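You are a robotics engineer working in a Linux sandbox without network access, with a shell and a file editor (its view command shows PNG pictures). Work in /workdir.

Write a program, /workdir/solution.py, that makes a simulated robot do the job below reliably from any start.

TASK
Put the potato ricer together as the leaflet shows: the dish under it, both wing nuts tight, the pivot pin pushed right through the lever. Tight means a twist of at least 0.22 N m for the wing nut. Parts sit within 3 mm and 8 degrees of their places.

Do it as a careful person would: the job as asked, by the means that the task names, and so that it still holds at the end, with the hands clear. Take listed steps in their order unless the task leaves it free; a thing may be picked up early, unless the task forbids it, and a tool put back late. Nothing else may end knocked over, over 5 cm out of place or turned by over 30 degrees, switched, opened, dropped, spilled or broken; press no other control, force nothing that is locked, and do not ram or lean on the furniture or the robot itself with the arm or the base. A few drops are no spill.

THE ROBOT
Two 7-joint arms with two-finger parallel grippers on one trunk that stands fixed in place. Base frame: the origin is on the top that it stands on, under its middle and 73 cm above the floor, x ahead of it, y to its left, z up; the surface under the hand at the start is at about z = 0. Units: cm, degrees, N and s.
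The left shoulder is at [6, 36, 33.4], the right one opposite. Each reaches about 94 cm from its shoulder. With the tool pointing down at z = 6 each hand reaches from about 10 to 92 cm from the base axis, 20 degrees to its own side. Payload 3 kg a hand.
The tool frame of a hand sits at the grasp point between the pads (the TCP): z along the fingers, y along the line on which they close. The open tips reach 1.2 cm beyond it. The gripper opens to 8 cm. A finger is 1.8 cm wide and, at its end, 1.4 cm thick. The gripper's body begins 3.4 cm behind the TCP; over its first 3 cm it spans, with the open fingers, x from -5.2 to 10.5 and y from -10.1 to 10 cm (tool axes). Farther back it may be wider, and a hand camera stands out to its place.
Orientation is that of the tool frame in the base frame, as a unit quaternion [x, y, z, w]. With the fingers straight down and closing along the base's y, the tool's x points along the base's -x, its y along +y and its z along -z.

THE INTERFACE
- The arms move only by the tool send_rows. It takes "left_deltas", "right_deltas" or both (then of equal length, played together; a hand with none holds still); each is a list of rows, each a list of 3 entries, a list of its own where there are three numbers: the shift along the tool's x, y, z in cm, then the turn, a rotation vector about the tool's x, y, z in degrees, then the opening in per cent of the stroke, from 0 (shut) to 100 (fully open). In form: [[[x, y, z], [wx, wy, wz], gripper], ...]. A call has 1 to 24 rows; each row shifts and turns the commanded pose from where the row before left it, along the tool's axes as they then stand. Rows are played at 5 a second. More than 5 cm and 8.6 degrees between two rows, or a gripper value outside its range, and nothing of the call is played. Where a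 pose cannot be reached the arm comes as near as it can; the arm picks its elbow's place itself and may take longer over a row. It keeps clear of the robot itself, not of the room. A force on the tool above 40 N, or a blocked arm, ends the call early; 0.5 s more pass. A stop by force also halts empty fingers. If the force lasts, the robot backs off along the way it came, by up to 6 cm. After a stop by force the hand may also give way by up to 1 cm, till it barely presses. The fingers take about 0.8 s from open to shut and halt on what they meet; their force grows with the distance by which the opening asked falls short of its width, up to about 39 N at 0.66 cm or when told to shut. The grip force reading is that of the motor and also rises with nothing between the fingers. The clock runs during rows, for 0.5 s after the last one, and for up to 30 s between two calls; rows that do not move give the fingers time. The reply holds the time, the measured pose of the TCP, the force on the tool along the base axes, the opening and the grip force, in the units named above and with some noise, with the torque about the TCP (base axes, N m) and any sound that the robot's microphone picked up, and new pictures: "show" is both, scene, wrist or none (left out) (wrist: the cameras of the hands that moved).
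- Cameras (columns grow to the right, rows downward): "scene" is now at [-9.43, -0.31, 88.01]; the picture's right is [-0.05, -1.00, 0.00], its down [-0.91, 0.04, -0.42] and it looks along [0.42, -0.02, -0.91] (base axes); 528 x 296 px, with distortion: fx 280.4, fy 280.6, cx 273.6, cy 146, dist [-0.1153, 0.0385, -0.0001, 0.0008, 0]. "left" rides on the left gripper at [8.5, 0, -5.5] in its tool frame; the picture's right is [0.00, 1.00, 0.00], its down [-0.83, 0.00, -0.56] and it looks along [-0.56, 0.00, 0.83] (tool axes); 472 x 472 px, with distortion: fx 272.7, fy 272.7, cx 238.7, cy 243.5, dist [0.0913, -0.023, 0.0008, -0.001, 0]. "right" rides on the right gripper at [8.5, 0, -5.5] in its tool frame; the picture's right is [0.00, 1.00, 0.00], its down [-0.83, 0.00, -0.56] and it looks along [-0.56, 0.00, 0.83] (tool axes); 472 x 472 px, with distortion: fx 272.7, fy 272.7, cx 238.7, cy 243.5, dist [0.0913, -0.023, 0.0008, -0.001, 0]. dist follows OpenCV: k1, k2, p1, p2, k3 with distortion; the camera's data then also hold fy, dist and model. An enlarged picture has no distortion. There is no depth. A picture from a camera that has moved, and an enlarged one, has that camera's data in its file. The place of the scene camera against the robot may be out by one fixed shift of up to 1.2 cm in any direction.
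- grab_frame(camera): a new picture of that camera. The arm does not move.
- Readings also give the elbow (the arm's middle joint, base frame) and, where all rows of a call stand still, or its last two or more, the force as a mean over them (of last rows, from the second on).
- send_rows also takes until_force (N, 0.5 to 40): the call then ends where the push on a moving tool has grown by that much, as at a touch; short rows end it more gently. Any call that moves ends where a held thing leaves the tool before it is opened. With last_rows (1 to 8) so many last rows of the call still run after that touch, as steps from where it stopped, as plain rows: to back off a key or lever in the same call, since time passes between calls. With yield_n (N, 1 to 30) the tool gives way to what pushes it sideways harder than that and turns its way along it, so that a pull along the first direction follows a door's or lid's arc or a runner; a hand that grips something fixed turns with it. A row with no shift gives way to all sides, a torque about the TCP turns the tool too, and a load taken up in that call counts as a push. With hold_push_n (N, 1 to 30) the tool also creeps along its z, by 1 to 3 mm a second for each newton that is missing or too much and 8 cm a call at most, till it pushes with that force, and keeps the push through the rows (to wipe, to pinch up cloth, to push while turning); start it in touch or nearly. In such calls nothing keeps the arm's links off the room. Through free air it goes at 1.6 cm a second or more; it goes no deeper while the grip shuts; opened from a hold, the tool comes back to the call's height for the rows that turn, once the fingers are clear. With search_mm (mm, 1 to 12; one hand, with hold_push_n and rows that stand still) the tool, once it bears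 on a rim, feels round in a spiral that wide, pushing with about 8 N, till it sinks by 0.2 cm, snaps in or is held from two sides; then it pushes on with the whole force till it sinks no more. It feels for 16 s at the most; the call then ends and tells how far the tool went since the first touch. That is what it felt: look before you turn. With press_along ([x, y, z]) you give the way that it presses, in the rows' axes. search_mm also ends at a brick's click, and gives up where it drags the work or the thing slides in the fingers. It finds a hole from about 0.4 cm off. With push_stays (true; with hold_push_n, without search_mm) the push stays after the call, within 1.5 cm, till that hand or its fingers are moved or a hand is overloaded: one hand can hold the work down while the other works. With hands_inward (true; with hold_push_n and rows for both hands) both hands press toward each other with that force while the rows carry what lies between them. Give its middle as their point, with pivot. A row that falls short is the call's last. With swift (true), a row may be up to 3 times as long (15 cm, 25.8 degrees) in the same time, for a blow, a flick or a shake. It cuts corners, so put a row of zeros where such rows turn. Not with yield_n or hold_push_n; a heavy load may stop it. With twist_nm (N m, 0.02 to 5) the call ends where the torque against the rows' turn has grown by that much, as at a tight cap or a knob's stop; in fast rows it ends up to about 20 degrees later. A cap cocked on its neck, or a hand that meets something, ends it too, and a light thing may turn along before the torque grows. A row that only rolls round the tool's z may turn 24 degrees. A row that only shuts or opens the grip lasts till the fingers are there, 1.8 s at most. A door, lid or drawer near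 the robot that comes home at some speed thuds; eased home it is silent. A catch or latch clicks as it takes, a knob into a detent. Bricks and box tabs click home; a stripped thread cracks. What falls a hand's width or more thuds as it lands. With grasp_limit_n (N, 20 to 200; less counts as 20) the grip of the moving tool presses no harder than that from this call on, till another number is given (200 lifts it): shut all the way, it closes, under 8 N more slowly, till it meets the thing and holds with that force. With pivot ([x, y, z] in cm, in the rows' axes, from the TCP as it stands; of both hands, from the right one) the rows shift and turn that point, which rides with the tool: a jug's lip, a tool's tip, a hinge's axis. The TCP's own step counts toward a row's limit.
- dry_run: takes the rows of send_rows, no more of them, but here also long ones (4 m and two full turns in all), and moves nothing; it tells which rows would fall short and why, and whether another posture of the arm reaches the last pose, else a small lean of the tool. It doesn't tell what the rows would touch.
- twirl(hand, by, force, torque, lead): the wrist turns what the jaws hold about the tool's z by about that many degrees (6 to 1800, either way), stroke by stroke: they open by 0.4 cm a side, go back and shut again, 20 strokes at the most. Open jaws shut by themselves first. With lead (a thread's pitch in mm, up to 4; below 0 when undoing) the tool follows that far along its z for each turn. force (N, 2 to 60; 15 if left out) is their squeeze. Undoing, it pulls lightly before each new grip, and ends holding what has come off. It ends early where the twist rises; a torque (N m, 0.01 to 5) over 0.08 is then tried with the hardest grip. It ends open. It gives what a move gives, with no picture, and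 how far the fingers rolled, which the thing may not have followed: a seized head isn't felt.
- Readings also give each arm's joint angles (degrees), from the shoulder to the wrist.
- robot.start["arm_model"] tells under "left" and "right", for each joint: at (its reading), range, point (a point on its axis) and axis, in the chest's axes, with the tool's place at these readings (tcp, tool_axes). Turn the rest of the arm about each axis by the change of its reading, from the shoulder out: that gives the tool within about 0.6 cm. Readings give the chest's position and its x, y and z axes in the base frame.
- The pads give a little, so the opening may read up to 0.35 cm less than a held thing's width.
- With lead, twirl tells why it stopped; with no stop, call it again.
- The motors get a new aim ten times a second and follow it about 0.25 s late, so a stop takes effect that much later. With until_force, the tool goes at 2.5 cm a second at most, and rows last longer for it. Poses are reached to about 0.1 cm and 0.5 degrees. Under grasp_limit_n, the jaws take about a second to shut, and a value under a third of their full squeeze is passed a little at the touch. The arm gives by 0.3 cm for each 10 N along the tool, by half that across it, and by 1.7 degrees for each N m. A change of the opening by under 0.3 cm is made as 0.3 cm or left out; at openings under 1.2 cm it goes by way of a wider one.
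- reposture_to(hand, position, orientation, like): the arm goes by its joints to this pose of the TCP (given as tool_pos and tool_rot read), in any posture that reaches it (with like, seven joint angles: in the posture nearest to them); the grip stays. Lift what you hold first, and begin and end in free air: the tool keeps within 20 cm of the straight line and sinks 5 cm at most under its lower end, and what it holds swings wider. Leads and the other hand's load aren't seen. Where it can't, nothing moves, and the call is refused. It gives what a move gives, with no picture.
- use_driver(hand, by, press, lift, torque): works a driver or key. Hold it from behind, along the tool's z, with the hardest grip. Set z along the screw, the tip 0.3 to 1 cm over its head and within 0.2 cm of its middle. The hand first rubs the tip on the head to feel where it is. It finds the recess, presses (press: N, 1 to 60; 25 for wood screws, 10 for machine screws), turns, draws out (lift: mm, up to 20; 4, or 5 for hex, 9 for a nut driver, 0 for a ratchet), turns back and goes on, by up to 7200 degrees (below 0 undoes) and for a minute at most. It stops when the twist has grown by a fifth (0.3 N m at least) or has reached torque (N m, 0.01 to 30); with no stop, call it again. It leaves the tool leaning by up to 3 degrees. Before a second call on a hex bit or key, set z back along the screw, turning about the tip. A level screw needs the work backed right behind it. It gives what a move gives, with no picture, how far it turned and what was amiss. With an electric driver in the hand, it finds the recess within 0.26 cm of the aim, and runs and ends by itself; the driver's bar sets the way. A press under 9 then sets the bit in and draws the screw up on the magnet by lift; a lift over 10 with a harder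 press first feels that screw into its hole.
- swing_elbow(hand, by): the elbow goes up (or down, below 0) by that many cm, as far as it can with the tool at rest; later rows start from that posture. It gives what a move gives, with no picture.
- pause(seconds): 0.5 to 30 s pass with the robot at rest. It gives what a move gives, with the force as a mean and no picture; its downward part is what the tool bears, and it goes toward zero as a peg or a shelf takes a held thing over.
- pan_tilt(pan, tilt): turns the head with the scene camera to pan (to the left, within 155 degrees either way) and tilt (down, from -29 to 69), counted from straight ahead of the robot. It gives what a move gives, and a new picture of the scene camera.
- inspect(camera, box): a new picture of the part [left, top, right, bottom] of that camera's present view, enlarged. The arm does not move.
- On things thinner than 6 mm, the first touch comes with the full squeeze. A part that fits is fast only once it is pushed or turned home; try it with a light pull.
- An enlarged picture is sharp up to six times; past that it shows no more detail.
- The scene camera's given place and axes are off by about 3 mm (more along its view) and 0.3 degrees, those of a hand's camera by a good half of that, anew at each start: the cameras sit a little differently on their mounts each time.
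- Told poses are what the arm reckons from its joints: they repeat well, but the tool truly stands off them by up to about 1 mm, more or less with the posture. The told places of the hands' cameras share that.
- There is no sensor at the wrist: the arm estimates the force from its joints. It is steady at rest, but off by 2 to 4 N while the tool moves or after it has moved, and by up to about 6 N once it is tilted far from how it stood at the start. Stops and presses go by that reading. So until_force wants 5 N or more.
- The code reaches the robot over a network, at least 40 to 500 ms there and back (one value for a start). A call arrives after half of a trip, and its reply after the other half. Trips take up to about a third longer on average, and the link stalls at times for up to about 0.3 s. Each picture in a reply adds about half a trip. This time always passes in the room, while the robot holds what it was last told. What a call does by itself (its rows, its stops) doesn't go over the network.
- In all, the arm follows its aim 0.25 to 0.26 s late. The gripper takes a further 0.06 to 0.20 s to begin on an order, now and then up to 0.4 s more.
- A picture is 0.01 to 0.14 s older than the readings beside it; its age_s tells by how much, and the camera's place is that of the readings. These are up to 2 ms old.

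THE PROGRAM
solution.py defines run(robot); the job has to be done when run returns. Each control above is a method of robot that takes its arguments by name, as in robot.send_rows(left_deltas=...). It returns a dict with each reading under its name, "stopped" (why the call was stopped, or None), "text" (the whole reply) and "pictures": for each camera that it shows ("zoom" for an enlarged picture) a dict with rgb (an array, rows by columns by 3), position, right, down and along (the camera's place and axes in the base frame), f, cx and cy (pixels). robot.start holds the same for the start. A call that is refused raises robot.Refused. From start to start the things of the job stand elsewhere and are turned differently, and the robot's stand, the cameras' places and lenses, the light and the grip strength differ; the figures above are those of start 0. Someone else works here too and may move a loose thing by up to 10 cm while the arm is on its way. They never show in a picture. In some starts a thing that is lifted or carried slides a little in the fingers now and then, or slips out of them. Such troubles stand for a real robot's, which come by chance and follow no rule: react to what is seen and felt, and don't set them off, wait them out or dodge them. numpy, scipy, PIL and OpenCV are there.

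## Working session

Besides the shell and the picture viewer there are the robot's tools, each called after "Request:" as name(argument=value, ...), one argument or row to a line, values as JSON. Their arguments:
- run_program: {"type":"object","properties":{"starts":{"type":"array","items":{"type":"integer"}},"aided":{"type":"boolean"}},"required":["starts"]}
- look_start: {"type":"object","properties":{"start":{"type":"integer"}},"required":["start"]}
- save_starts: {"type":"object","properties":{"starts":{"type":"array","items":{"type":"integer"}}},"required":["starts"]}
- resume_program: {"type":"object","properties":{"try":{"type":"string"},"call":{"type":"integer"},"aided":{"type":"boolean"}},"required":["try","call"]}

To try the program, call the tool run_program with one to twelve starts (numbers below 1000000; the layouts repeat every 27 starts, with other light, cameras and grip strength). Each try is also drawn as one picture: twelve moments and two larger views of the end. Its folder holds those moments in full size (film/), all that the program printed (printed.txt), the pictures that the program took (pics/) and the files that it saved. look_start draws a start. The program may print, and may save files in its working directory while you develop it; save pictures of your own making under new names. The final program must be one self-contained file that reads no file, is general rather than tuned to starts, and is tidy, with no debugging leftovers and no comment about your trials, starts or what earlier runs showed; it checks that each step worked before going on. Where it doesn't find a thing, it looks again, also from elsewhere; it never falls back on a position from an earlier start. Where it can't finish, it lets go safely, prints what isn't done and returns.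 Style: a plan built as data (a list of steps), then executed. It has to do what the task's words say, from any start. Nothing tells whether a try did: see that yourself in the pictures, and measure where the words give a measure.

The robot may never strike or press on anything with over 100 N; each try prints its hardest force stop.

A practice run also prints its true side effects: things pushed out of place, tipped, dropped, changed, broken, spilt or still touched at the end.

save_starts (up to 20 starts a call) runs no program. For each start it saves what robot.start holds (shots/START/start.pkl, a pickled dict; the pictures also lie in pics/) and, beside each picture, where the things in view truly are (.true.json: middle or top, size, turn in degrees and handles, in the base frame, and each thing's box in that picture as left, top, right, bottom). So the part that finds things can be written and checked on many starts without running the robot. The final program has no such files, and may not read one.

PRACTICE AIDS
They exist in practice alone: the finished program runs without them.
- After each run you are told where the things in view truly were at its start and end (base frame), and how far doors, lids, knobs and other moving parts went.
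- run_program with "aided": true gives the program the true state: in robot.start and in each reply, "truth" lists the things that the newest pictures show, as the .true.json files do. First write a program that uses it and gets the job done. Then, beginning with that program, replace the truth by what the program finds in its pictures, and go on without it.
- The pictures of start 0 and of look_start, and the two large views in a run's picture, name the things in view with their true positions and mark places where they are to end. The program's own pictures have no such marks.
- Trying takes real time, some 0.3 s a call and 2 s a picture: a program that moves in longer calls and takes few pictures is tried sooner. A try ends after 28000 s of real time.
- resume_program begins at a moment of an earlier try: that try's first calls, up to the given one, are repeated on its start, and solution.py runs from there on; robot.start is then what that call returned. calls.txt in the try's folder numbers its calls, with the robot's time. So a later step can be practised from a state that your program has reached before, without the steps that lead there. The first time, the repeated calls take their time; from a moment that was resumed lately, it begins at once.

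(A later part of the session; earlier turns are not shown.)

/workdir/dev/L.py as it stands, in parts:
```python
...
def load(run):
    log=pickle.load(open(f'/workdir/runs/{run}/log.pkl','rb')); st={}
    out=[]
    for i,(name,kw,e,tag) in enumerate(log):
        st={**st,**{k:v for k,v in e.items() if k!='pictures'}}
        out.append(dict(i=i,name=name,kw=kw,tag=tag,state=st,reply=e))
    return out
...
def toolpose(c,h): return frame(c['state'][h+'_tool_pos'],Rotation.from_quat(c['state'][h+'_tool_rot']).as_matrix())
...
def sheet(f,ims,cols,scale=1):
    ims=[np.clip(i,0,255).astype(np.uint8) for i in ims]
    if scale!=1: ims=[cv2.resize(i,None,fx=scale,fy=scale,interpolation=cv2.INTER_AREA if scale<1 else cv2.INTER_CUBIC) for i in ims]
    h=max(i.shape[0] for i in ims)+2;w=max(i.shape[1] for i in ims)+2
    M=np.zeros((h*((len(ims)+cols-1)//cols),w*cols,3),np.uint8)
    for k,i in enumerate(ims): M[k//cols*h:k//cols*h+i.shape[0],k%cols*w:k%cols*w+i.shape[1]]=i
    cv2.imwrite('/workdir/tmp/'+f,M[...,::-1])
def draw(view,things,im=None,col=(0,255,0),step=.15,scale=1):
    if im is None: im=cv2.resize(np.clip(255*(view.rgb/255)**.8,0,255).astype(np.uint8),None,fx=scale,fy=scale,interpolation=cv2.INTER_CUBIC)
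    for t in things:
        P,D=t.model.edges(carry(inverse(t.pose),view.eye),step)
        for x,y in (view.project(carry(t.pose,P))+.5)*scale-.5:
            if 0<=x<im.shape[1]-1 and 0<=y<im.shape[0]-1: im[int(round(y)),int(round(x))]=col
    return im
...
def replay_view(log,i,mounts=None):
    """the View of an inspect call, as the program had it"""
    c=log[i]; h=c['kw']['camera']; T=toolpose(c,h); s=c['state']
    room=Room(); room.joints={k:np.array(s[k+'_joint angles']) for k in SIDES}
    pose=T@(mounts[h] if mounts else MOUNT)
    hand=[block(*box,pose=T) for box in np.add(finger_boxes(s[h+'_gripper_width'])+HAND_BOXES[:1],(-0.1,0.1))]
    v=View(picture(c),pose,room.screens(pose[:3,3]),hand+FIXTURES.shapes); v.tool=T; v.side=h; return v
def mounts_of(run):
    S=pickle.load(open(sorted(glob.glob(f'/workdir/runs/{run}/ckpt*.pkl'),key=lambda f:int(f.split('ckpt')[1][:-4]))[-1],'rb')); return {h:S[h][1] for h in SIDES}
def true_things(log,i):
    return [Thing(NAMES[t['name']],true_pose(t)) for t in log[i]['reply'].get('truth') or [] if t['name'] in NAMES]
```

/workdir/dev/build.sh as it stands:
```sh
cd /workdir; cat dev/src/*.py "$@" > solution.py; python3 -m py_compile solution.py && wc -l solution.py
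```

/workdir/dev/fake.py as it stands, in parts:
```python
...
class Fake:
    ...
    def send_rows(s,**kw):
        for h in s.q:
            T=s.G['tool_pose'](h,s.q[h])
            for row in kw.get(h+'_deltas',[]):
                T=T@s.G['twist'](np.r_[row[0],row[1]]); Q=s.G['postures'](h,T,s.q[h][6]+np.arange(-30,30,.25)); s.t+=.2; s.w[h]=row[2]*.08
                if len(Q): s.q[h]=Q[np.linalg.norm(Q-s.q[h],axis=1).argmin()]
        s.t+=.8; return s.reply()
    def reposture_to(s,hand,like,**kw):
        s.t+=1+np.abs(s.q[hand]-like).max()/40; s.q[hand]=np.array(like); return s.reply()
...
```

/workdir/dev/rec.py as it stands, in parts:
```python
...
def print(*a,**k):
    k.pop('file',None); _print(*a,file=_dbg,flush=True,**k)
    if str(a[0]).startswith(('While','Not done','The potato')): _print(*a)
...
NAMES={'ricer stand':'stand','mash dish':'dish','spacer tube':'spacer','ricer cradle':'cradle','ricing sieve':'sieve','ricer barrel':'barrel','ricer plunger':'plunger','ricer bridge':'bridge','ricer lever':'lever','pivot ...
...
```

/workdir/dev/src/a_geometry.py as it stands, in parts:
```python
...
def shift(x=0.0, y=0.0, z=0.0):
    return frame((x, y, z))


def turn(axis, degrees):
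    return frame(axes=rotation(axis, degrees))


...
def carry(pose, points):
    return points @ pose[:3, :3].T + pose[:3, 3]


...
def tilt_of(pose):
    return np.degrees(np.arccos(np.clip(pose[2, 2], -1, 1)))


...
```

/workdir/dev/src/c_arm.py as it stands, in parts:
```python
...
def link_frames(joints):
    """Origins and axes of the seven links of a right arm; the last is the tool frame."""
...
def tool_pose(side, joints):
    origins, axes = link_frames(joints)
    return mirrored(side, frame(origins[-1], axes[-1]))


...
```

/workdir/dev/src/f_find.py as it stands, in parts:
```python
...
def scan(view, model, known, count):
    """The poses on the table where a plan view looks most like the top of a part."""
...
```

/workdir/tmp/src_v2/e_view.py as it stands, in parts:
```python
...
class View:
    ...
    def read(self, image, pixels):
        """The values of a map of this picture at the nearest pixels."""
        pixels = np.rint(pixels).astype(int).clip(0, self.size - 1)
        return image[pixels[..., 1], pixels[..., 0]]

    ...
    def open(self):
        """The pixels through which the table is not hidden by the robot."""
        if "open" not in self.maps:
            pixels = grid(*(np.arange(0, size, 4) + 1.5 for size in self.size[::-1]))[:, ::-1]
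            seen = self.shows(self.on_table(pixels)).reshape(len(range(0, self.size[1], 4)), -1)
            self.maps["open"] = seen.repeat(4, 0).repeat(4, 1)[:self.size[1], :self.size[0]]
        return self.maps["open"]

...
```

```bash
cd /workdir; cat > tmp/w6.py <<'E'
exec(open('/workdir/dev/L.py').read())
log=load(sys.argv[1]); h=sys.argv[4]
for c in log[int(sys.argv[2]):int(sys.argv[3])]:
    s=c['state']; T=toolpose(c,h); rows=c['kw'].get(h+'_deltas',[])
    tr=[t['centre'][:2]+[t['yaw']] for t in c['reply'].get('truth') or [] if t['name']=='ricer stand']
    tot=np.sum([r[0]+r[1] for r in rows],0) if rows else np.zeros(6)
    if c['name']=='inspect' or abs(tot[5])>10 or c['reply'].get('stopped') or len(sys.argv)>5: print(c['i'],c['name'][:4],'roll %4.0f'%tot[5],T[:3,3],'tilt %.1f'%(180-tilt_of(T)),'w',s[h+'_gripper_width'],'F',s[h+'_wrist_force'],'Mz',s[h+'_moment'][2],np.round(s[h+'_joint angles']).astype(int),tr or '')
E
python3 tmp/w6.py 025_start6 537 609 left; python3 - <<'E'
exec(open('/workdir/dev/L.py').read())
log=load('025_start14')
for i in range(499,512):
    print(i,log[i]['name'],{k:np.round(v,1) if k!='hand' else v for k,v in log[i]['kw'].items() if k in('hand','position','like')},log[i]['state']['right_joint angles'],log[i]['state']['right_tool_pos'])
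print(log[506]['state']['left_joint angles'])
E
```

```text
538 insp roll    0 [37.57  3.   22.55] tilt 0.3 w 4.77 F [0.5, 0.5, 0.5] Mz 0.15 [ 46  -6   1 144   0  43  66] [[34.3, -3.1, -118.0]]
539 send roll  139 [37.65  3.05 22.48] tilt 0.3 w 4.77 F [0.8, -1.3, 0.3] Mz 0.22 [ 51  -6  -5 143   0  43 -73] [[34.3, -3.1, -118.0]]
542 send roll   41 [37.76  3.14 18.47] tilt 0.0 w 1.82 F [-1.6, -1.7, 1.4] Mz 0.18 [  51   -1   -5  145    0   36 -114] [[34.3, -3.1, -118.0]]
544 send roll -180 [37.81  3.12 18.44] tilt 0.4 w 4.83 F [1.8, 0.7, 1.1] Mz 0.19 [ 45  -1   1 145   0  37  67] [[34.3, -3.1, -118.0]]
547 send roll  180 [37.46  3.02 18.49] tilt 0.2 w 1.81 F [-11.5, -5.2, 4.7] Mz 0.11 [  45   -2    2  145    0   36 -114] [[34.3, -3.1, -118.0]]
549 send roll -180 [37.81  3.21 18.44] tilt 0.2 w 4.81 F [-0.3, 0.2, 2.0] Mz 0.17 [ 39  -1   7 145   0  36  67] [[34.3, -3.0, -118.0]]
552 send roll  180 [37.47  3.05 18.44] tilt 0.2 w 1.81 F [-8.8, 0.6, 3.1] Mz 0.19 [  40   -2    6  145    0   36 -114] [[34.3, -3.0, -118.0]]
554 send roll -180 [37.78  3.17 18.41] tilt 0.4 w 4.81 F [-0.1, -0.1, 0.4] Mz 0.14 [ 35  -1  11 145   0  36  67] [[34.3, -3.0, -118.0]]
557 send roll  180 [37.49  3.05 18.43] tilt 0.1 w 1.81 F [-8.1, -3.0, 2.2] Mz 0.19 [  36   -2   10  145    0   36 -114] [[34.3, -3.0, -118.0]]
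559 send roll -180 [37.83  3.18 18.44] tilt 0.3 w 4.81 F [0.5, -0.9, 0.4] Mz 0.16 [ 32  -1  14 145   0  36  66] [[34.3, -3.0, -118.0]]
562 send roll  180 [37.47  3.03 18.42] tilt 0.3 w 1.81 F [-8.7, -2.8, 2.7] Mz 0.25 [  34   -2   13  145    0   36 -114] [[34.3, -3.0, -119.0]]
564 send roll -180 [37.8   3.15 18.43] tilt 0.4 w 4.81 F [-0.8, -1.0, -0.3] Mz 0.18 [ 30  -1  16 145   0  36  67] [[34.3, -3.0, -119.0]]
567 send roll  180 [37.47  3.07 18.42] tilt 0.2 w 1.81 F [-8.8, -2.0, 2.6] Mz 0.19 [  32   -2   15  145    1   36 -115] [[34.3, -3.0, -119.0]]
569 send roll -180 [37.8   3.18 18.43] tilt 0.3 w 4.81 F [0.6, -0.4, 1.3] Mz 0.13 [ 28  -1  18 145   0  37  66] [[34.3, -3.0, -119.0]]
572 send roll  180 [37.49  3.07 18.36] tilt 0.1 w 1.81 F [-8.8, -2.2, 1.0] Mz 0.11 [  30   -2   16  145    1   36 -114] [[34.3, -3.0, -119.0]]
574 send roll -180 [37.84  3.09 18.35] tilt 0.3 w 4.81 F [2.2, -1.2, 0.3] Mz 0.19 [ 27  -1  20 145   0  36  67] [[34.3, -3.0, -119.0]]
577 send roll  180 [37.49  3.07 18.43] tilt 0.1 w 1.81 F [-9.3, -2.8, 2.1] Mz 0.19 [  29   -2   17  145    1   36 -114] [[34.3, -3.0, -119.0]]
579 send roll -180 [37.8   3.19 18.43] tilt 0.4 w 4.81 F [0.0, 0.6, -0.7] Mz 0.27 [ 26  -1  20 145   0  36  67] [[34.3, -3.0, -119.0]]
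582 send roll  180 [37.49  3.05 18.46] tilt 0.0 w 1.81 F [-9.2, -3.9, 1.2] Mz 0.11 [  28   -2   18  145    1   36 -115] [[34.3, -3.0, -119.0]]
584 send roll -180 [37.78  3.18 18.45] tilt 0.5 w 4.81 F [0.4, -0.4, 1.8] Mz 0.14 [ 25  -1  21 145   0  36  66] [[34.3, -3.0, -119.0]]
587 send roll  180 [37.5   3.09 18.41] tilt 0.0 w 1.79 F [-7.7, -2.8, 2.1] Mz 0.22 [  28   -2   19  145    1   36 -114] [[34.3, -3.0, -119.0]]
589 send roll -180 [37.78  3.15 18.43] tilt 0.2 w 4.79 F [0.1, -2.0, -0.6] Mz 0.21 [ 24  -1  22 145   0  36  66] [[34.3, -3.0, -119.0]]
592 send roll  180 [37.52  3.09 18.44] tilt 0.2 w 1.79 F [-7.4, -3.7, 0.4] Mz 0.21 [  27   -2   19  145    1   36 -115] [[34.3, -3.0, -119.0]]
594 send roll -180 [37.8   3.15 18.41] tilt 0.4 w 4.79 F [1.2, -0.9, 0.3] Mz 0.15 [ 24  -1  22 145   0  36  66] [[34.3, -3.0, -119.0]]
597 send roll  180 [37.51  3.07 18.45] tilt 0.3 w 1.77 F [-8.6, -1.9, 2.8] Mz 0.2 [  27   -2   20  145    1   36 -115] [[34.3, -3.0, -119.0]]
599 send roll -180 [37.79  3.18 18.43] tilt 0.4 w 4.77 F [1.2, -1.5, 0.5] Mz 0.07 [ 24  -2  22 145   1  36  66] [[34.3, -3.0, -119.0]]
602 send roll  180 [37.6   3.05 18.43] tilt 0.3 w 1.75 F [-0.7, -2.3, -1.4] Mz 0.55 [ 26  -1  20 145   1  37 -80] [[34.3, -3.0, -119.0]]
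603 send roll  -15 [37.61  3.01 18.44] tilt 0.2 w 1.67 F [1.3, 1.5, 0.8] Mz 0.05 [ 26  -1  21 145   1  36 -66] [[34.3, -3.0, -119.0]]
604 send roll   45 [37.61  3.06 18.44] tilt 0.1 w 1.69 F [1.3, -0.7, -0.1] Mz 0.36 [ 26  -2  20 145   1  36 -79] [[34.3, -3.0, -119.0]]
605 send roll  -15 [37.62  3.02 18.44] tilt 0.1 w 1.67 F [2.3, -0.3, 0.1] Mz 0.16 [ 26  -1  21 145   1  36 -64] [[34.3, -3.0, -119.0]]
608 insp roll    0 [37.6   3.07 22.42] tilt 0.1 w 4.77 F [1.5, 1.3, 0.3] Mz 0.11 [ 26  -7  20 144   3  43 -66] [[34.3, -3.0, -119.0]]
499 reposture_to {'hand': 'right', 'position': array([46. , -5.7, 25. ]), 'like': array([-56.6,  18.5,  95.4, 132.7, -23.8,  51.6, -30. ])} [-56.4, 19.2, 95.4, 132.6, -24.7, 52.2, -29.4] [45.99, -5.75, 25.03]
500 send_rows {} [-17.0, 33.6, 49.6, 132.8, -48.9, 34.0, -13.5] [46.05, -5.62, 7.24]
501 inspect {} [-17.0, 33.6, 49.6, 132.8, -48.9, 34.0, -13.5] [46.05, -5.62, 7.24]
502 send_rows {} [-17.7, 33.3, 49.8, 133.2, -48.9, 33.7, -14.3] [46.12, -5.97, 7.34]
503 send_rows {} [-9.7, 40.5, 39.8, 129.8, -57.5, 29.6, -8.0] [46.07, -6.01, 1.41]
504 send_rows {} [-9.8, 40.4, 39.9, 129.7, -57.4, 29.6, -8.1] [46.15, -6.0, 1.47]
505 send_rows {} [-58.4, 16.6, 96.7, 133.2, -21.5, 50.9, -31.9] [46.07, -6.04, 24.96]
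506 reposture_to {'hand': 'right', 'position': array([ 22.2, -32.5,  52.6]), 'like': array([  0.5, -62. ,   4.5, 135.4,   3.6, 114.5,  23.5])} [-58.4, 16.6, 96.7, 133.2, -21.5, 50.9, -31.9] [46.07, -6.04, 24.96]
507 reposture_to {'hand': 'right', 'position': array([ 42.8, -26.5,  33.1]), 'like': array([-28.9, -22.7,  50.6, 134.3,  -9. ,  82.7,  -4.2])} [-58.4, 16.6, 96.7, 133.2, -21.5, 50.9, -31.9] [46.07, -6.04, 24.96]
508 reposture_to {'hand': 'right', 'position': array([ 45.7, -18.4,  23.2]), 'like': array([-43.7,  -3. ,  73.7, 133.7, -15.2,  66.8, -18. ])} [-58.4, 16.6, 96.7, 133.2, -21.5, 50.9, -31.9] [46.07, -6.04, 24.96]
509 reposture_to {'hand': 'right', 'position': array([ 22.2, -32.5,  52.6]), 'like': array([  0.5, -62. ,   4.5, 135.4,   3.6, 114.5,  23.5])} [-58.4, 16.6, 96.7, 133.2, -21.5, 50.9, -31.9] [46.07, -6.04, 24.96]
510 reposture_to {'hand': 'right', 'position': array([ 42.8, -26.5,  33.1]), 'like': array([-28.9, -22.7,  50.6, 134.3,  -9. ,  82.7,  -4.2])} [-58.4, 16.6, 96.7, 133.2, -21.5, 50.9, -31.9] [46.07, -6.04, 24.96]
511 reposture_to {'hand': 'right', 'position': array([ 45.7, -18.4,  23.2]), 'like': array([-43.7,  -3. ,  73.7, 133.7, -15.2,  66.8, -18. ])} [-58.4, 16.6, 96.7, 133.2, -21.5, 50.9, -31.9] [46.07, -6.04, 24.96]
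[0.2, -71.4, -13.3, 132.8, -6.0, 132.5, 20.3]
```

```bash
cd /workdir; cat > tmp/w7.py <<'E'
exec(open('/workdir/dev/L.py').read())
ims=[]
for a in sys.argv[2:]:
    run,i,*names=a.split(':'); i=int(i); log=load(run); v=replay_view(log,i,mounts_of(run))
    ims.append(draw(v,[t for t in true_things(log,i) if t.name in names]))
sheet('a.png',ims,int(sys.argv[1]))
E
python3 tmp/w7.py 3 025_start6:278:stand 025_start14:288:stand 025_start6:729:lever 025_start6:724:bridge 025_start14:307:stand 025_start6:512
```

```text
(no output)
```

View /workdir/tmp/a.png

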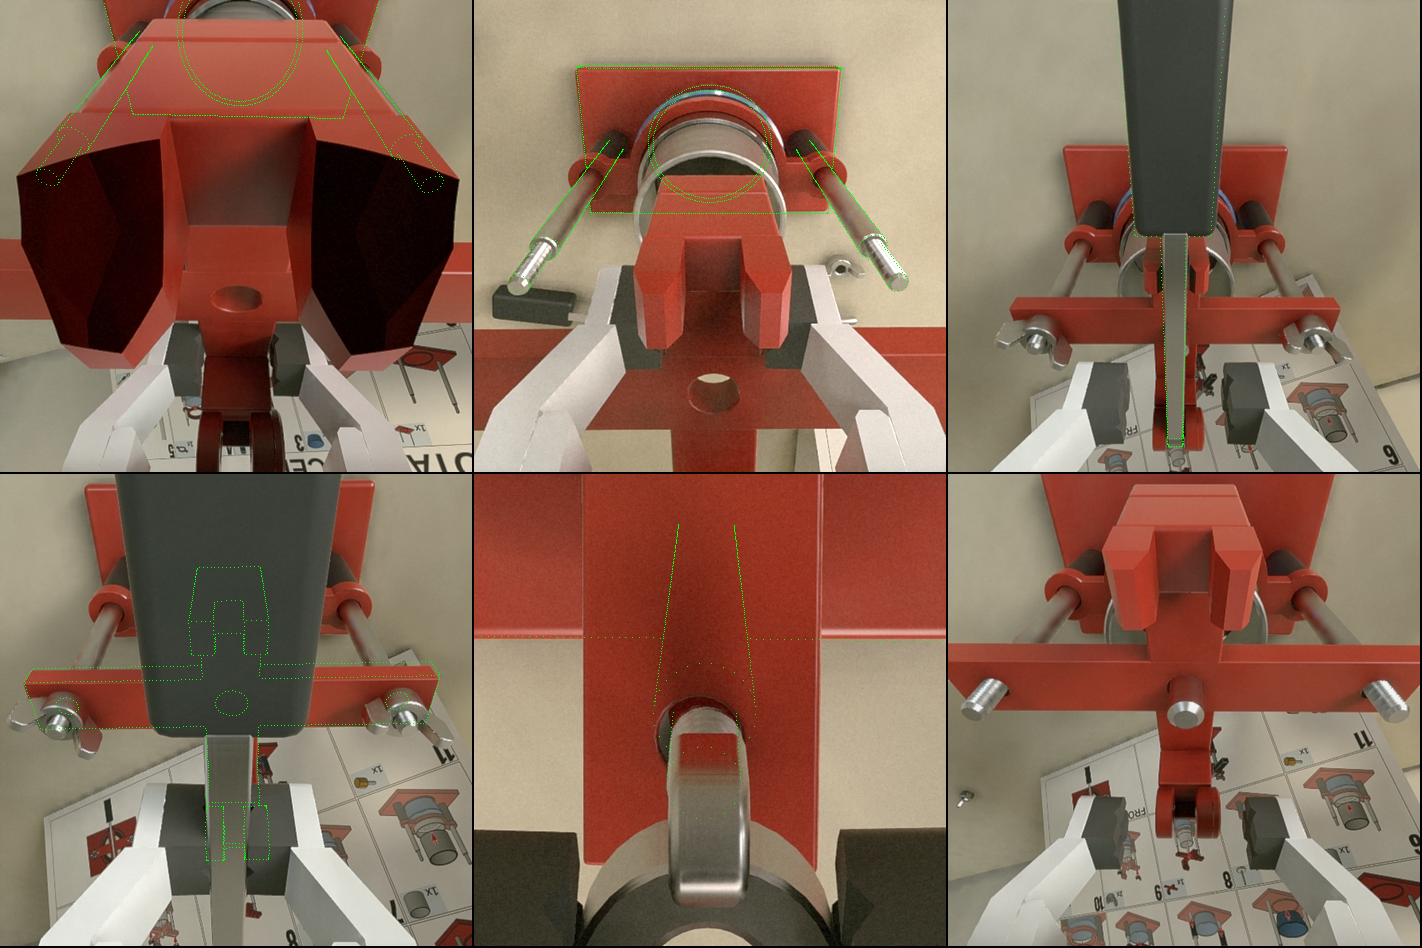

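```bash
cd /workdir; head -c 600 runs/025_start14/calls.txt; sed -n 490,500p runs/025_start14/calls.txt | cut -c1-150; cat > tmp/x1.py <<'E'
def work(robot):
    log=pickle.load(open('/workdir/runs/025_start14/log.pkl','rb'))
    for name,kw,e,_ in log[495:506]:
        if name!='inspect': r=getattr(robot,name)(**kw)
    def now(): return np.array(r['right_joint angles'])
    def go(label,J=None,pose=None,like=True):
        nonlocal r
        pose=tool_pose('right',J) if pose is None else pose
        kw=dict(hand='right',position=pose[:3,3].tolist(),orientation=Rotation.from_matrix(pose[:3,:3]).as_quat().tolist())
        if like: kw['like']=list(map(float,J))
        t=_time.time()
        try: r=robot.reposture_to(**kw); print('OK',label,now(),r['right_tool_pos'],r['time'],round(_time.time()-t,1)); return True
        except robot.Refused as e: print('NO',label,round(_time.time()-t,1)); return False
    J0=now(); P0=tool_pose('right',J0); print(J0,P0[:3,3])
    T=np.array([0.5,-62.,4.5,135.4,3.6,114.5,23.5])
    def back(): 
        if np.abs(now()-J0).max()>1: go('   back',J0)
    for share in (1,.5,.25,.1,.03):
        go('share %g'%share,J0+(T-J0)*share); back()
    for d in ((0,0,3),(0,0,10),(0,-5,0),(-5,0,5),(0,-10,10)):
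        go('shift %s'%(d,),J0,shift(*d)@P0); back()
    go('no like',T,like=False); back()
    r=robot.send_rows(right_deltas=[[[0,0,-4],[0,0,0],0]]*2); J1=now(); print('raised',J1)
    if go('from higher',T): go('  back',J1); go('  back',J0)
E
bash dev/build.sh dev/rec.py tmp/x1.py
```

```text
1 1.6 s pan_tilt
2 3.2 s send_rows
3 5.7 s send_rows
4 8.4 s reposture_to
5 10.1 s send_rows
6 10.5 s inspect
7 13.4 s reposture_to
8 15.3 s send_rows
9 15.7 s inspect
10 17.4 s pan_tilt
11 18.0 s inspect
12 18.5 s inspect
13 19.0 s inspect
14 19.5 s inspect
15 20.1 s inspect
16 20.6 s inspect
17 21.1 s inspect
18 21.6 s inspect
19 22.2 s inspect
20 22.7 s inspect
21 23.2 s inspect
22 23.7 s inspect
23 30.8 s reposture_to
24 32.4 s send_rows
25 32.8 s inspect
26 33.3 s inspect
27 33.8 s inspect
28 34.4 s inspect
29 34.9 s inspect
30 35.5 s inspect
31 36.0 s inspect
32 36.5 s inspect
33 37.1 s 490 978.8 s send_rows
491 980.3 s send_rows
492 981.8 s send_rows
493 983.5 s send_rows
494 983.8 s inspect
495 992.1 s send_rows
496 994.9 s reposture_to
497 996.4 s reposture_to
498 1000.8 s reposture_to
499 1002.5 s reposture_to
500 1004.5 s send_rows
2155 solution.py
```

Request:
resume_program(
  try="025_start14",
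  call=494,
  aided=true,
)

```text
start 14: the program ran to its end; ended at 1037 s after 31 calls; force stops 0; side effects: ricer lever is still touched; picture: runs/026_start14/film.png
truly, at the start (base frame, cm): ricer stand middle [29.1, 33.3, 9.2], turned -88.0 degrees; spacer tube middle [30.8, 58.4, 2.8], turned -61.0 degrees; ricer cradle middle [40.8, 58.7, 0.5], turned -77.0 degrees; ricing sieve middle [42.1, 40.9, 1.0], turned -82.0 degrees; ricer barrel middle [40.9, 24.7, 3.0], turned -99.0 degrees; ricer plunger middle [31.0, 13.5, 5.5], turned -78.0 degrees; ricer bridge middle [16.2, 11.3, 2.4], turned -66.0 degrees; ricer lever middle [32.5, -4.8, 0.9], turned -96.0 degrees; pivot pin middle [45.9, 13.2, 1.0], turned -82.0 degrees; wing nut middle [40.5, 13.4, 1.0], turned -85.0 degrees; ricer leaflet middle [59.8, 33.3, 13.3], turned -87.0 degrees; short vented board middle [45.5, -30.5, 3.2], turned -90.0 degrees; green lid knob middle [23.5, -17.5, 1.7], turned -180.0 degrees; short vented board middle [41.5, -30.5, 3.2], turned -90.0 degrees; short vented board middle [37.5, -30.5, 3.2], turned -90.0 degrees
truly, at the end (base frame, cm): ricer stand middle [29.8, 1.6, 9.2], turned -86.0 degrees; mash dish middle [29.9, 1.6, 3.7], turned -177.0 degrees; spacer tube middle [30.3, -5.4, 4.3], turned -158.0 degrees; spacer tube middle [29.4, 8.6, 4.3], turned 141.0 degrees; ricer cradle middle [29.9, 1.6, 7.5], turned -86.0 degrees; ricing sieve middle [29.8, 1.6, 8.4], turned -131.0 degrees; ricer barrel middle [29.8, 1.6, 10.7], turned -105.0 degrees; ricer plunger middle [29.8, 1.6, 13.2], turned -86.0 degrees; ricer bridge middle [30.1, 1.6, 18.2], turned -86.0 degrees; ricer lever middle [46.1, -6.2, 32.1], turned -6.0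 degrees; pivot pin middle [45.9, 13.2, 1.0], turned -82.0 degrees; wing nut middle [30.3, -5.4, 17.8], turned 70.0 degrees; wing nut middle [29.4, 8.6, 17.8], turned -123.0 degrees; short vented board middle [45.5, -30.5, 3.2], turned -90.0 degrees; short vented board middle [41.5, -30.5, 3.2], turned -90.0 degrees; short vented board middle [37.5, -30.5, 3.2], turned -90.0 degrees
```

```bash
cd /workdir; grep -v REFUSED runs/026_start14/dbg.txt | cut -c1-200
```

```text
[-58.3  16.6  96.5 133.2 -21.5  50.6 -31.9] [46.12 -5.99 24.94]
NO share 1 1.9
NO share 0.5 0.9
NO share 0.25 0.9
OK share 0.1 [-52.9   8.1  87.8 133.5 -18.4  56.9 -26.7] [46.02, -11.08, 22.36] 1008.5 2.1
OK    back [-58.   17.9  96.2 133.1 -22.9  51.  -31.1] [46.12, -6.03, 24.95] 1009.8 2.0
OK share 0.03 [-56.6  15.5  93.9 133.3 -22.1  52.7 -29.1] [46.13, -7.5, 23.87] 1011.0 1.5
OK    back [-57.7  17.7  96.  133.  -23.   51.2 -30.9] [46.16, -6.0, 24.96] 1012.0 1.5
OK shift (0, 0, 3) [-63.6  20.3 103.4 131.1 -24.1  56.2 -29.8] [46.1, -6.03, 27.95] 1013.3 1.6
OK    back [-57.9  17.9  96.3 133.1 -23.3  51.2 -30.7] [46.13, -6.02, 25.02] 1014.5 1.5
OK shift (0, 0, 10) [-73.3  21.8 115.8 125.2 -21.2  66.1 -31.4] [46.12, -6.0, 34.96] 1016.1 1.8
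OK    back [-57.9  17.6  96.2 133.1 -22.5  51.1 -31.3] [46.1, -5.99, 24.97] 1017.8 2.0
OK shift (0, -5, 0) [-72.2  23.7 105.5 137.9 -28.9  52.5 -31.2] [46.13, -11.03, 24.94] 1019.2 2.2
OK    back [-57.6  18.   95.9 133.1 -23.   51.1 -30.9] [46.11, -6.0, 24.91] 1020.8 2.2
OK shift (-5, 0, 5) [-78.7  23.8 122.2 136.7 -23.4  58.7 -25.9] [41.14, -6.02, 29.95] 1022.5 2.7
OK    back [-58.3  17.7  96.6 133.2 -22.8  50.9 -31. ] [46.1, -6.01, 24.99] 1024.3 2.7
OK shift (0, -10, 10) [-94.   31.3 127.  134.1 -26.3  68.  -36.8] [46.12, -16.0, 34.92] 1026.4 2.9
OK    back [-58.1  17.6  96.4 133.3 -22.6  50.6 -31.1] [46.13, -5.97, 24.93] 1028.5 2.5
OK no like [-124.6   67.4  163.2  134.6  -11.4  117.9   64.6] [22.16, -32.51, 52.54] 1031.8 5.7
OK    back [-58.   18.1  96.3 133.2 -23.   51.  -30.7] [46.12, -6.03, 24.94] 1035.0 5.2
raised [-68.3  24.2 110.8 126.9 -24.9  64.2 -28.6]
NO from higher 1.0
```

```bash
cd /workdir; cat > tmp/w8.py <<'E'
exec(open('/workdir/dev/L.py').read())
L=pickle.load(open('tmp/layouts.pkl','rb'))
print(type(L)); l=L[14]
for t in l: 
    if t['name'] not in NAMES or 'leaflet' in t['name']: print(t['name'],t['centre'],t['size'],t['yaw'],t['foot_top_z'])
import collections
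C=collections.defaultdict(list)
for k in (L.keys() if isinstance(L,dict) else range(len(L))):
    for t in L[k]:
        if t['name'] not in NAMES: C[t['name']].append((k,t['foot_top_z'][1],t['centre'][:2]))
for n,v in C.items(): print(n,len(v),max(x[1] for x in v),[(x[0],x[2]) for x in v[:4]])
T=np.array([0.5,-62.,4.5,135.4,3.6,114.5,23.5])
for J0 in (np.array([-58.3,16.6,96.5,133.2,-21.5,50.6,-31.9]),np.array([-68.3,24.2,110.8,126.9,-24.9,64.2,-28.6])):
  for s in np.linspace(0,1,11):
    P=tool_pose('right',J0+(T-J0)*s); print('%.1f'%s,P[:3,3],'tilt %.0f'%(180-tilt_of(P)),carry(P,np.array([[10,0,1.5],[-10,0,1.5]])).round(0).tolist())
log=load('025_start14')
for i in range(495,500): print(i,log[i]['name'],log[i]['state']['right_joint angles'],log[i]['state']['right_tool_pos'])
E
python3 tmp/w8.py
```

```text
<class 'dict'>
ricer leaflet [59.8, 33.3, 13.3] [42.0, 19.3, 26.5] -87.0 [0.0, 26.5]
short vented board [45.5, -30.5, 3.2] [11.5, 0.8, 5.4] -90.0 [0.5, 5.9]
green lid knob [23.5, -17.5, 1.7] [3.4, 3.4, 3.3] -180.0 [0.0, 3.3]
short vented board [41.5, -30.5, 3.2] [11.5, 0.8, 5.4] -90.0 [0.5, 5.9]
short vented board [37.5, -30.5, 3.2] [11.5, 0.8, 5.4] -90.0 [0.5, 5.9]
short vented board [33.5, -30.5, 3.2] [11.5, 0.8, 5.4] -90.0 [0.5, 5.9]
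grooved corner post [42.5, -52.9, 7.1] [2.6, 2.6, 13.4] -90.0 [0.4, 13.8]
grooved corner post [42.5, -46.7, 7.1] [2.6, 2.6, 13.4] -90.0 [0.4, 13.8]
long vented board [29.5, -30.5, 3.2] [17.5, 0.8, 5.4] -90.0 [0.5, 5.9]
long vented board [25.5, -30.5, 3.2] [17.5, 0.8, 5.4] -90.0 [0.5, 5.9]
grey board holder [31.5, -30.5, 0.9] [10.0, 31.6, 1.8] -90.0 [0.0, 1.8]
green name board [17.5, -30.5, 3.2] [17.5, 0.8, 5.4] -90.0 [0.5, 5.9]
long vented board [21.5, -30.5, 3.2] [17.5, 0.8, 5.4] -90.0 [0.5, 5.9]
green lid knob 20 3.3 [(0, [64.4, -52.3]), (1, [18.5, -72.5]), (10, [23.5, -67.5]), (11, [23.5, -17.5])]
green name board 6 5.9 [(0, [69.3, -65.7]), (11, [17.5, -30.5]), (12, [17.5, -30.5]), (14, [17.5, -30.5])]
short vented board 41 5.9 [(0, [80.6, -54.4]), (0, [86.3, -48.8]), (0, [89.1, -45.9]), (10, [37.5, -80.5])]
long vented board 25 5.9 [(0, [77.8, -57.3]), (0, [72.1, -62.9]), (11, [29.5, -30.5]), (11, [25.5, -30.5])]
grooved corner post 10 13.8 [(11, [42.5, -52.9]), (11, [42.5, -46.7]), (12, [42.5, -52.9]), (12, [42.5, -46.7])]
grey board holder 1 1.8 [(14, [31.5, -30.5])]
0.0 [46.12 -5.99 24.94] tilt 0 [[45.0, -16.0, 23.0], [47.0, 4.0, 23.0]]
0.1 [ 46.06 -11.07  22.31] tilt 12 [[43.0, -21.0, 23.0], [49.0, -2.0, 19.0]]
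0.2 [ 45.97 -16.11  22.33] tilt 21 [[41.0, -25.0, 24.0], [50.0, -8.0, 17.0]]
0.3 [ 45.58 -20.52  24.56] tilt 28 [[39.0, -28.0, 28.0], [52.0, -15.0, 19.0]]
0.4 [ 44.62 -24.02  28.36] tilt 33 [[37.0, -29.0, 32.0], [52.0, -20.0, 23.0]]
0.5 [ 42.84 -26.54  33.07] tilt 34 [[34.0, -30.0, 36.0], [51.0, -25.0, 28.0]]
0.6 [ 40.13 -28.25  38.05] tilt 32 [[30.0, -30.0, 40.0], [49.0, -28.0, 34.0]]
0.7 [ 36.53 -29.4   42.78] tilt 28 [[26.0, -29.0, 44.0], [46.0, -31.0, 39.0]]
0.8 [ 32.18 -30.3   46.91] tilt 22 [[22.0, -29.0, 47.0], [42.0, -33.0, 44.0]]
0.9 [ 27.3  -31.25  50.2 ] tilt 14 [[18.0, -29.0, 50.0], [37.0, -34.0, 48.0]]
1.0 [ 22.16 -32.51  52.56] tilt 8 [[13.0, -29.0, 52.0], [31.0, -36.0, 50.0]]
0.0 [46.13 -5.99 32.94] tilt 0 [[45.0, -16.0, 31.0], [47.0, 4.0, 31.0]]
0.1 [45.45 -9.95 27.44] tilt 13 [[43.0, -20.0, 28.0], [48.0, -1.0, 24.0]]
0.2 [ 44.86 -14.65  25.07] tilt 24 [[41.0, -23.0, 28.0], [49.0, -7.0, 20.0]]
0.3 [ 44.27 -19.2   25.56] tilt 33 [[38.0, -26.0, 30.0], [50.0, -14.0, 19.0]]
0.4 [ 43.39 -23.02  28.29] tilt 38 [[36.0, -28.0, 33.0], [50.0, -19.0, 22.0]]
0.5 [ 41.87 -25.84  32.52] tilt 40 [[33.0, -29.0, 36.0], [50.0, -24.0, 26.0]]
0.6 [ 39.46 -27.75  37.43] tilt 38 [[30.0, -29.0, 40.0], [48.0, -28.0, 32.0]]
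0.7 [ 36.1  -29.01  42.33] tilt 33 [[26.0, -29.0, 44.0], [45.0, -31.0, 38.0]]
0.8 [ 31.9  -30.01  46.68] tilt 26 [[22.0, -28.0, 47.0], [41.0, -33.0, 44.0]]
0.9 [ 27.14 -31.08  50.15] tilt 16 [[17.0, -28.0, 50.0], [36.0, -34.0, 47.0]]
1.0 [ 22.16 -32.51  52.56] tilt 8 [[13.0, -29.0, 52.0], [31.0, -36.0, 50.0]]
495 send_rows [-0.4, -71.2, -13.0, 132.7, -6.0, 132.3, 19.6] [11.71, -43.22, 53.84]
496 reposture_to [-0.4, -71.2, -13.0, 132.7, -6.0, 132.3, 19.6] [11.71, -43.22, 53.84]
497 reposture_to [-0.4, -71.2, -13.0, 132.7, -6.0, 132.3, 19.6] [11.72, -43.21, 53.84]
498 reposture_to [-40.2, 2.7, 70.3, 132.7, -19.9, 64.9, -22.3] [47.0, -17.64, 22.4]
499 reposture_to [-56.4, 19.2, 95.4, 132.6, -24.7, 52.2, -29.4] [45.99, -5.75, 25.03]
```

View /workdir/runs/025_start14/film.png

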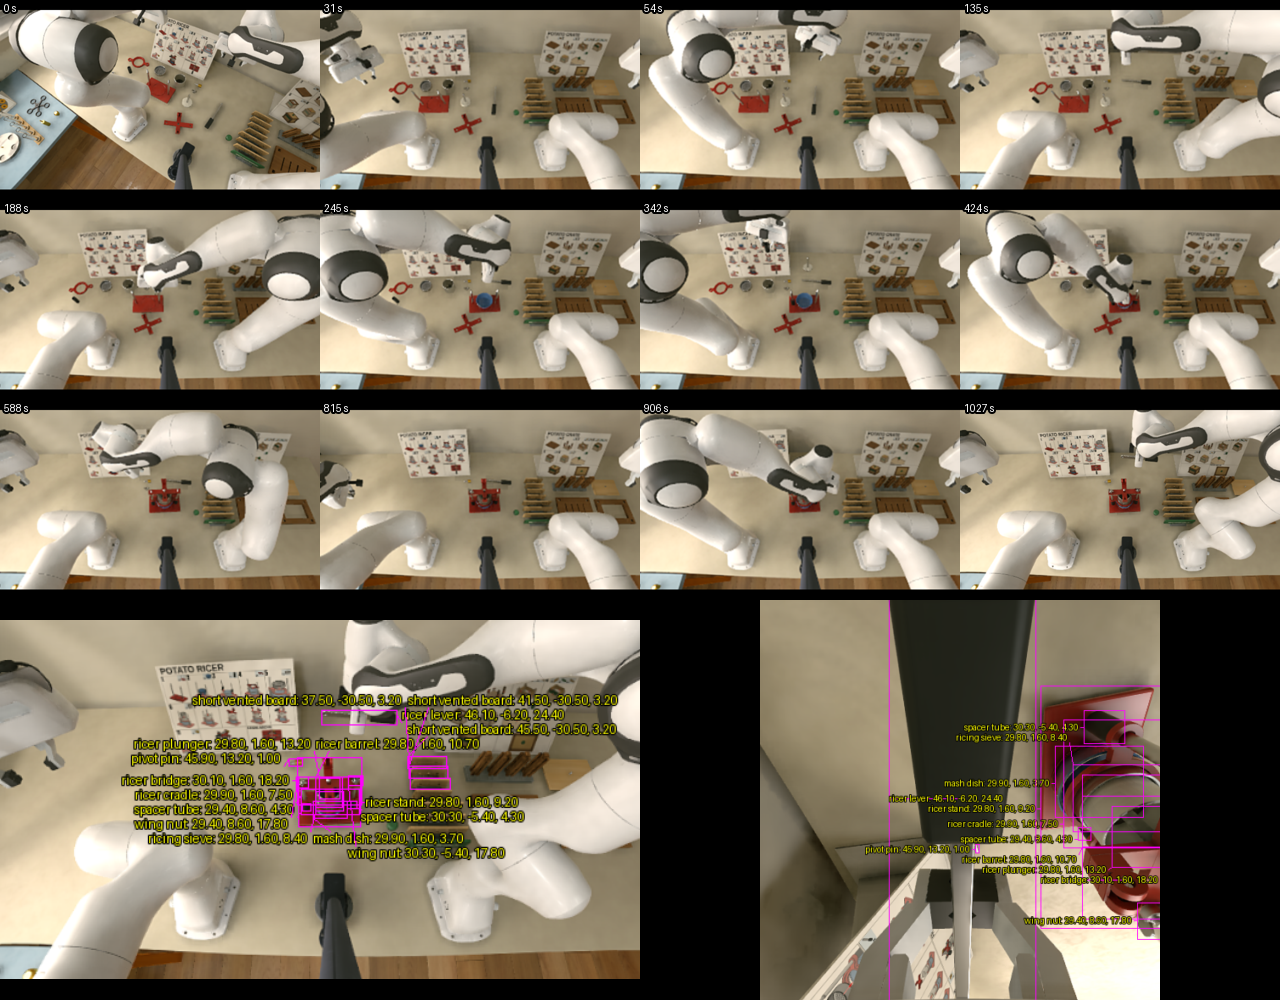

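```bash
cd /workdir; python3 - <<'E'
s=open('tmp/x1.py').read()
s=s[:s.index('    for share in (1,')]+'''    def scan(tag):
        for share in (.14,.18,.22,.25,.35,1):
            go(tag+' share %g'%share,J0+(T-J0)*share); back()
    scan('load')
    for share in (.1,.14,.18,.22,.25,.3,.4,.6,1):
        if not go('steps %g'%share,J0+(T-J0)*share): break
    go('return',J0)
    for ang in (15,30,45):
        go('tilt %d'%ang,J0,P0@turn(Y,-ang)); back()
        go('tilt %d'%-ang,J0,P0@turn(Y,ang)); back()
    go('down 8',J0,shift(0,-8,-8)@P0); back()
    for name,kw,e,_ in log[505:506]:
        r=robot.send_rows(right_deltas=[[[0,0,23.3/8],[0,0,0],0]]*8); r=robot.send_rows(right_deltas=[[[0,0,0],[0,0,0],40]]); r=robot.send_rows(right_deltas=[[[0,0,-23.3/8],[0,0,0],40]]*8)
    back(); scan('empty')
'''
open('tmp/x1.py','w').write(s)
E
bash dev/build.sh dev/rec.py tmp/x1.py
```

```text
2162 solution.py
```

Request:
resume_program(
  try="025_start14",
  call=494,
  aided=true,
)

```text
start 14: the program ran to its end; ended at 1093 s after 62 calls; force stops 0; side effects: none; picture: runs/027_start14/film.png
truly, at the start (base frame, cm): ricer stand middle [29.1, 33.3, 9.2], turned -88.0 degrees; spacer tube middle [30.8, 58.4, 2.8], turned -61.0 degrees; ricer cradle middle [40.8, 58.7, 0.5], turned -77.0 degrees; ricing sieve middle [42.1, 40.9, 1.0], turned -82.0 degrees; ricer barrel middle [40.9, 24.7, 3.0], turned -99.0 degrees; ricer plunger middle [31.0, 13.5, 5.5], turned -78.0 degrees; ricer bridge middle [16.2, 11.3, 2.4], turned -66.0 degrees; ricer lever middle [32.5, -4.8, 0.9], turned -96.0 degrees; pivot pin middle [45.9, 13.2, 1.0], turned -82.0 degrees; wing nut middle [40.5, 13.4, 1.0], turned -85.0 degrees; ricer leaflet middle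 [59.8, 33.3, 13.3], turned -87.0 degrees; short vented board middle [45.5, -30.5, 3.2], turned -90.0 degrees; green lid knob middle [23.5, -17.5, 1.7], turned -180.0 degrees; short vented board middle [41.5, -30.5, 3.2], turned -90.0 degrees; short vented board middle [37.5, -30.5, 3.2], turned -90.0 degrees
truly, at the end (base frame, cm): ricer stand middle [29.8, 1.6, 9.2], turned -86.0 degrees; mash dish middle [29.9, 1.6, 3.7], turned -177.0 degrees; spacer tube middle [30.3, -5.4, 4.3], turned -158.0 degrees; spacer tube middle [29.4, 8.6, 4.3], turned 141.0 degrees; ricer cradle middle [29.9, 1.6, 7.5], turned -86.0 degrees; ricing sieve middle [29.8, 1.6, 8.4], turned -131.0 degrees; ricer barrel middle [29.8, 1.6, 10.7], turned -105.0 degrees; ricer plunger middle [29.8, 1.6, 13.2], turned -86.0 degrees; ricer bridge middle [30.1, 1.6, 18.2], turned -86.0 degrees; ricer lever middle [44.9, -5.6, 0.9], turned -9.0 degrees; pivot pin middle [45.9, 13.2, 1.0], turned -82.0 degrees; wing nut middle [30.3, -5.4, 17.8], turned 70.0 degrees; wing nut middle [29.4, 8.6, 17.8], turned -123.0 degrees; short vented board middle [45.5, -30.5, 3.2], turned -90.0 degrees; short vented board middle [41.5, -30.5, 3.2], turned -90.0 degrees; short vented board middle [37.5, -30.5, 3.2], turned -90.0 degrees
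```

```bash
cd /workdir; grep -v "REFUSED\|OK    back" runs/027_start14/dbg.txt | cut -c1-200
```

```text
[-58.3  16.6  96.5 133.2 -21.5  50.6 -31.9] [46.12 -5.99 24.94]
OK load share 0.14 [-47.8   3.7  81.1 133.7 -15.9  58.9 -25.8] [46.04, -13.19, 22.01] 1007.6 2.3
OK load share 0.18 [-47.5   1.8  79.7 133.7 -16.6  62.1 -22.2] [46.01, -15.21, 22.19] 1010.7 2.9
OK load share 0.22 [-43.6  -1.1  74.4 133.9 -15.7  64.2 -20.1] [45.93, -17.1, 22.58] 1014.5 4.0
NO load share 0.25 1.2
NO load share 0.35 0.9
NO load share 1 1.5
OK steps 0.1 [-53.   10.4  88.1 133.4 -20.9  57.4 -25. ] [46.04, -11.07, 22.29] 1022.3 2.2
OK steps 0.14 [-51.9   6.3  85.5 133.7 -18.8  59.5 -23.6] [46.05, -13.16, 22.01] 1023.4 1.9
OK steps 0.18 [-49.2   1.8  81.3 133.8 -16.2  61.9 -22.7] [45.95, -15.22, 22.17] 1024.8 2.5
OK steps 0.22 [-49.1  -1.5  79.9 133.9 -15.1  64.3 -20.6] [45.91, -17.09, 22.59] 1026.1 2.1
OK steps 0.25 [-44.4  -3.2  74.1 133.8 -15.   66.4 -18.3] [45.86, -18.52, 23.16] 1027.3 1.8
OK steps 0.3 [-41.2  -6.9  69.5 133.7 -14.1  70.  -15.1] [45.57, -20.49, 24.59] 1028.4 2.0
OK steps 0.4 [-36.6 -15.8  61.4 134.1 -10.7  76.1 -10.5] [44.62, -24.05, 28.4] 1029.7 2.3
OK steps 0.6 [-23.4 -30.7  41.6 134.5  -6.3  88.9   1. ] [40.17, -28.3, 38.04] 1031.3 2.4
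OK steps 1 [  0.1 -62.    4.7 135.4   3.7 114.6  23.3] [22.15, -32.52, 52.52] 1033.6 3.5
NO return 1.4
NO tilt 15 1.3
NO    back 1.4
OK tilt -15 [-37.9  21.5  82.3 124.  -32.9  69.3 -22. ] [46.15, -5.99, 24.92] 1039.1 8.1
OK tilt 30 [-68.6  36.4  96.8 146.4 -26.3  23.5 -37.4] [46.16, -6.04, 24.96] 1042.4 2.9
OK tilt -30 [-17.5  24.7  67.6 114.5 -37.5  86.7 -18.1] [46.09, -5.97, 24.92] 1046.4 3.6
   #40 reposture_to stopped (right hand): the held thing left the tool; the commanded pose is now the measured heard: thud|stopped (right hand): the held thing left the tool; the commanded pose is now
OK tilt 45 [-67.8  51.9  88.5 149.5 -41.6  14.  -33.9] [46.13, -6.06, 24.95] 1050.8 1.9
OK tilt -45 [-91.4 -25.3 133.4 108.2 -11.8  87.6 -41. ] [46.11, -6.03, 24.94] 1055.0 2.1
OK down 8 [-59.6  17.9  85.6 144.2 -29.6  37.9 -34.5] [46.09, -14.0, 16.91] 1058.8 1.4
OK empty share 0.14 [-49.8   5.2  83.3 133.5 -17.5  59.4 -24.5] [46.05, -13.12, 22.03] 1069.9 1.3
OK empty share 0.18 [-44.8   1.6  76.9 133.7 -16.   61.7 -22.9] [46.04, -15.11, 22.14] 1073.0 1.5
OK empty share 0.22 [-45.5  -0.6  76.3 133.6 -16.1  64.8 -19.5] [45.99, -17.14, 22.66] 1076.3 1.6
OK empty share 0.25 [-39.1  -3.   68.9 134.  -15.2  66.3 -18. ] [45.86, -18.51, 23.2] 1079.8 1.8
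OK empty share 0.35 [-37.7 -11.1  64.3 134.  -12.7  73.  -12.4] [45.15, -22.44, 26.34] 1083.5 1.9
OK empty share 1 [  0.2 -61.9   4.6 135.3   3.7 114.6  23.2] [22.18, -32.54, 52.6] 1089.2 3.6
```

```bash
cd /workdir; cat > tmp/w9.py <<'E'
exec(open('/workdir/dev/L.py').read())
out=[]
for run in ('022_start6','022_start14','024_start6','025_start6','025_start14','027_start14'):
    log=load(run)
    for a,c in zip(log,log[1:]):
        if c['name']!='reposture_to' or 'like' not in c['kw']: continue
        h=c['kw']['hand']; s=a['state']; ref='refused' in c['reply']
        J0=np.array(s[h+'_joint angles']); J1=np.array(c['kw']['like'] if ref else c['state'][h+'_joint angles'])
        z=link_frames(J0+(J1-J0)*np.linspace(0,1,60)[:,None])[0][-1][:,2]
        out.append((s[h+'_finger_force']>10,round(min(z[0],z[-1])-z.min(),2),ref,run,c['i']))
for held in (True,False):
    print(held,' '.join('%.1f%s'%(d,'R' if r else '') for hh,d,r,_,_ in sorted(set((o[0],o[1],o[2],0,0) for o in out)) if hh==held))
E
python3 tmp/w9.py
```

```text
True 0.0 0.0R 0.0 0.0 0.0 0.1 0.1 0.1 0.2 0.3 0.6 0.8 0.8 0.9 0.9 1.2R 1.2R 1.3R 1.7 2.0 2.0 2.8R 2.8R 2.9R 2.9R 3.0R 3.1R
False 0.0 0.0 0.0 0.0 0.1 0.1 0.2 0.2 0.2 0.2 0.3 0.4 0.4 0.5 0.5 0.5 0.5 0.5 0.6 0.7 0.7 1.1 1.5 1.5 1.9 2.7 2.7 2.8 3.0 3.0 3.0 3.0 3.1
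```

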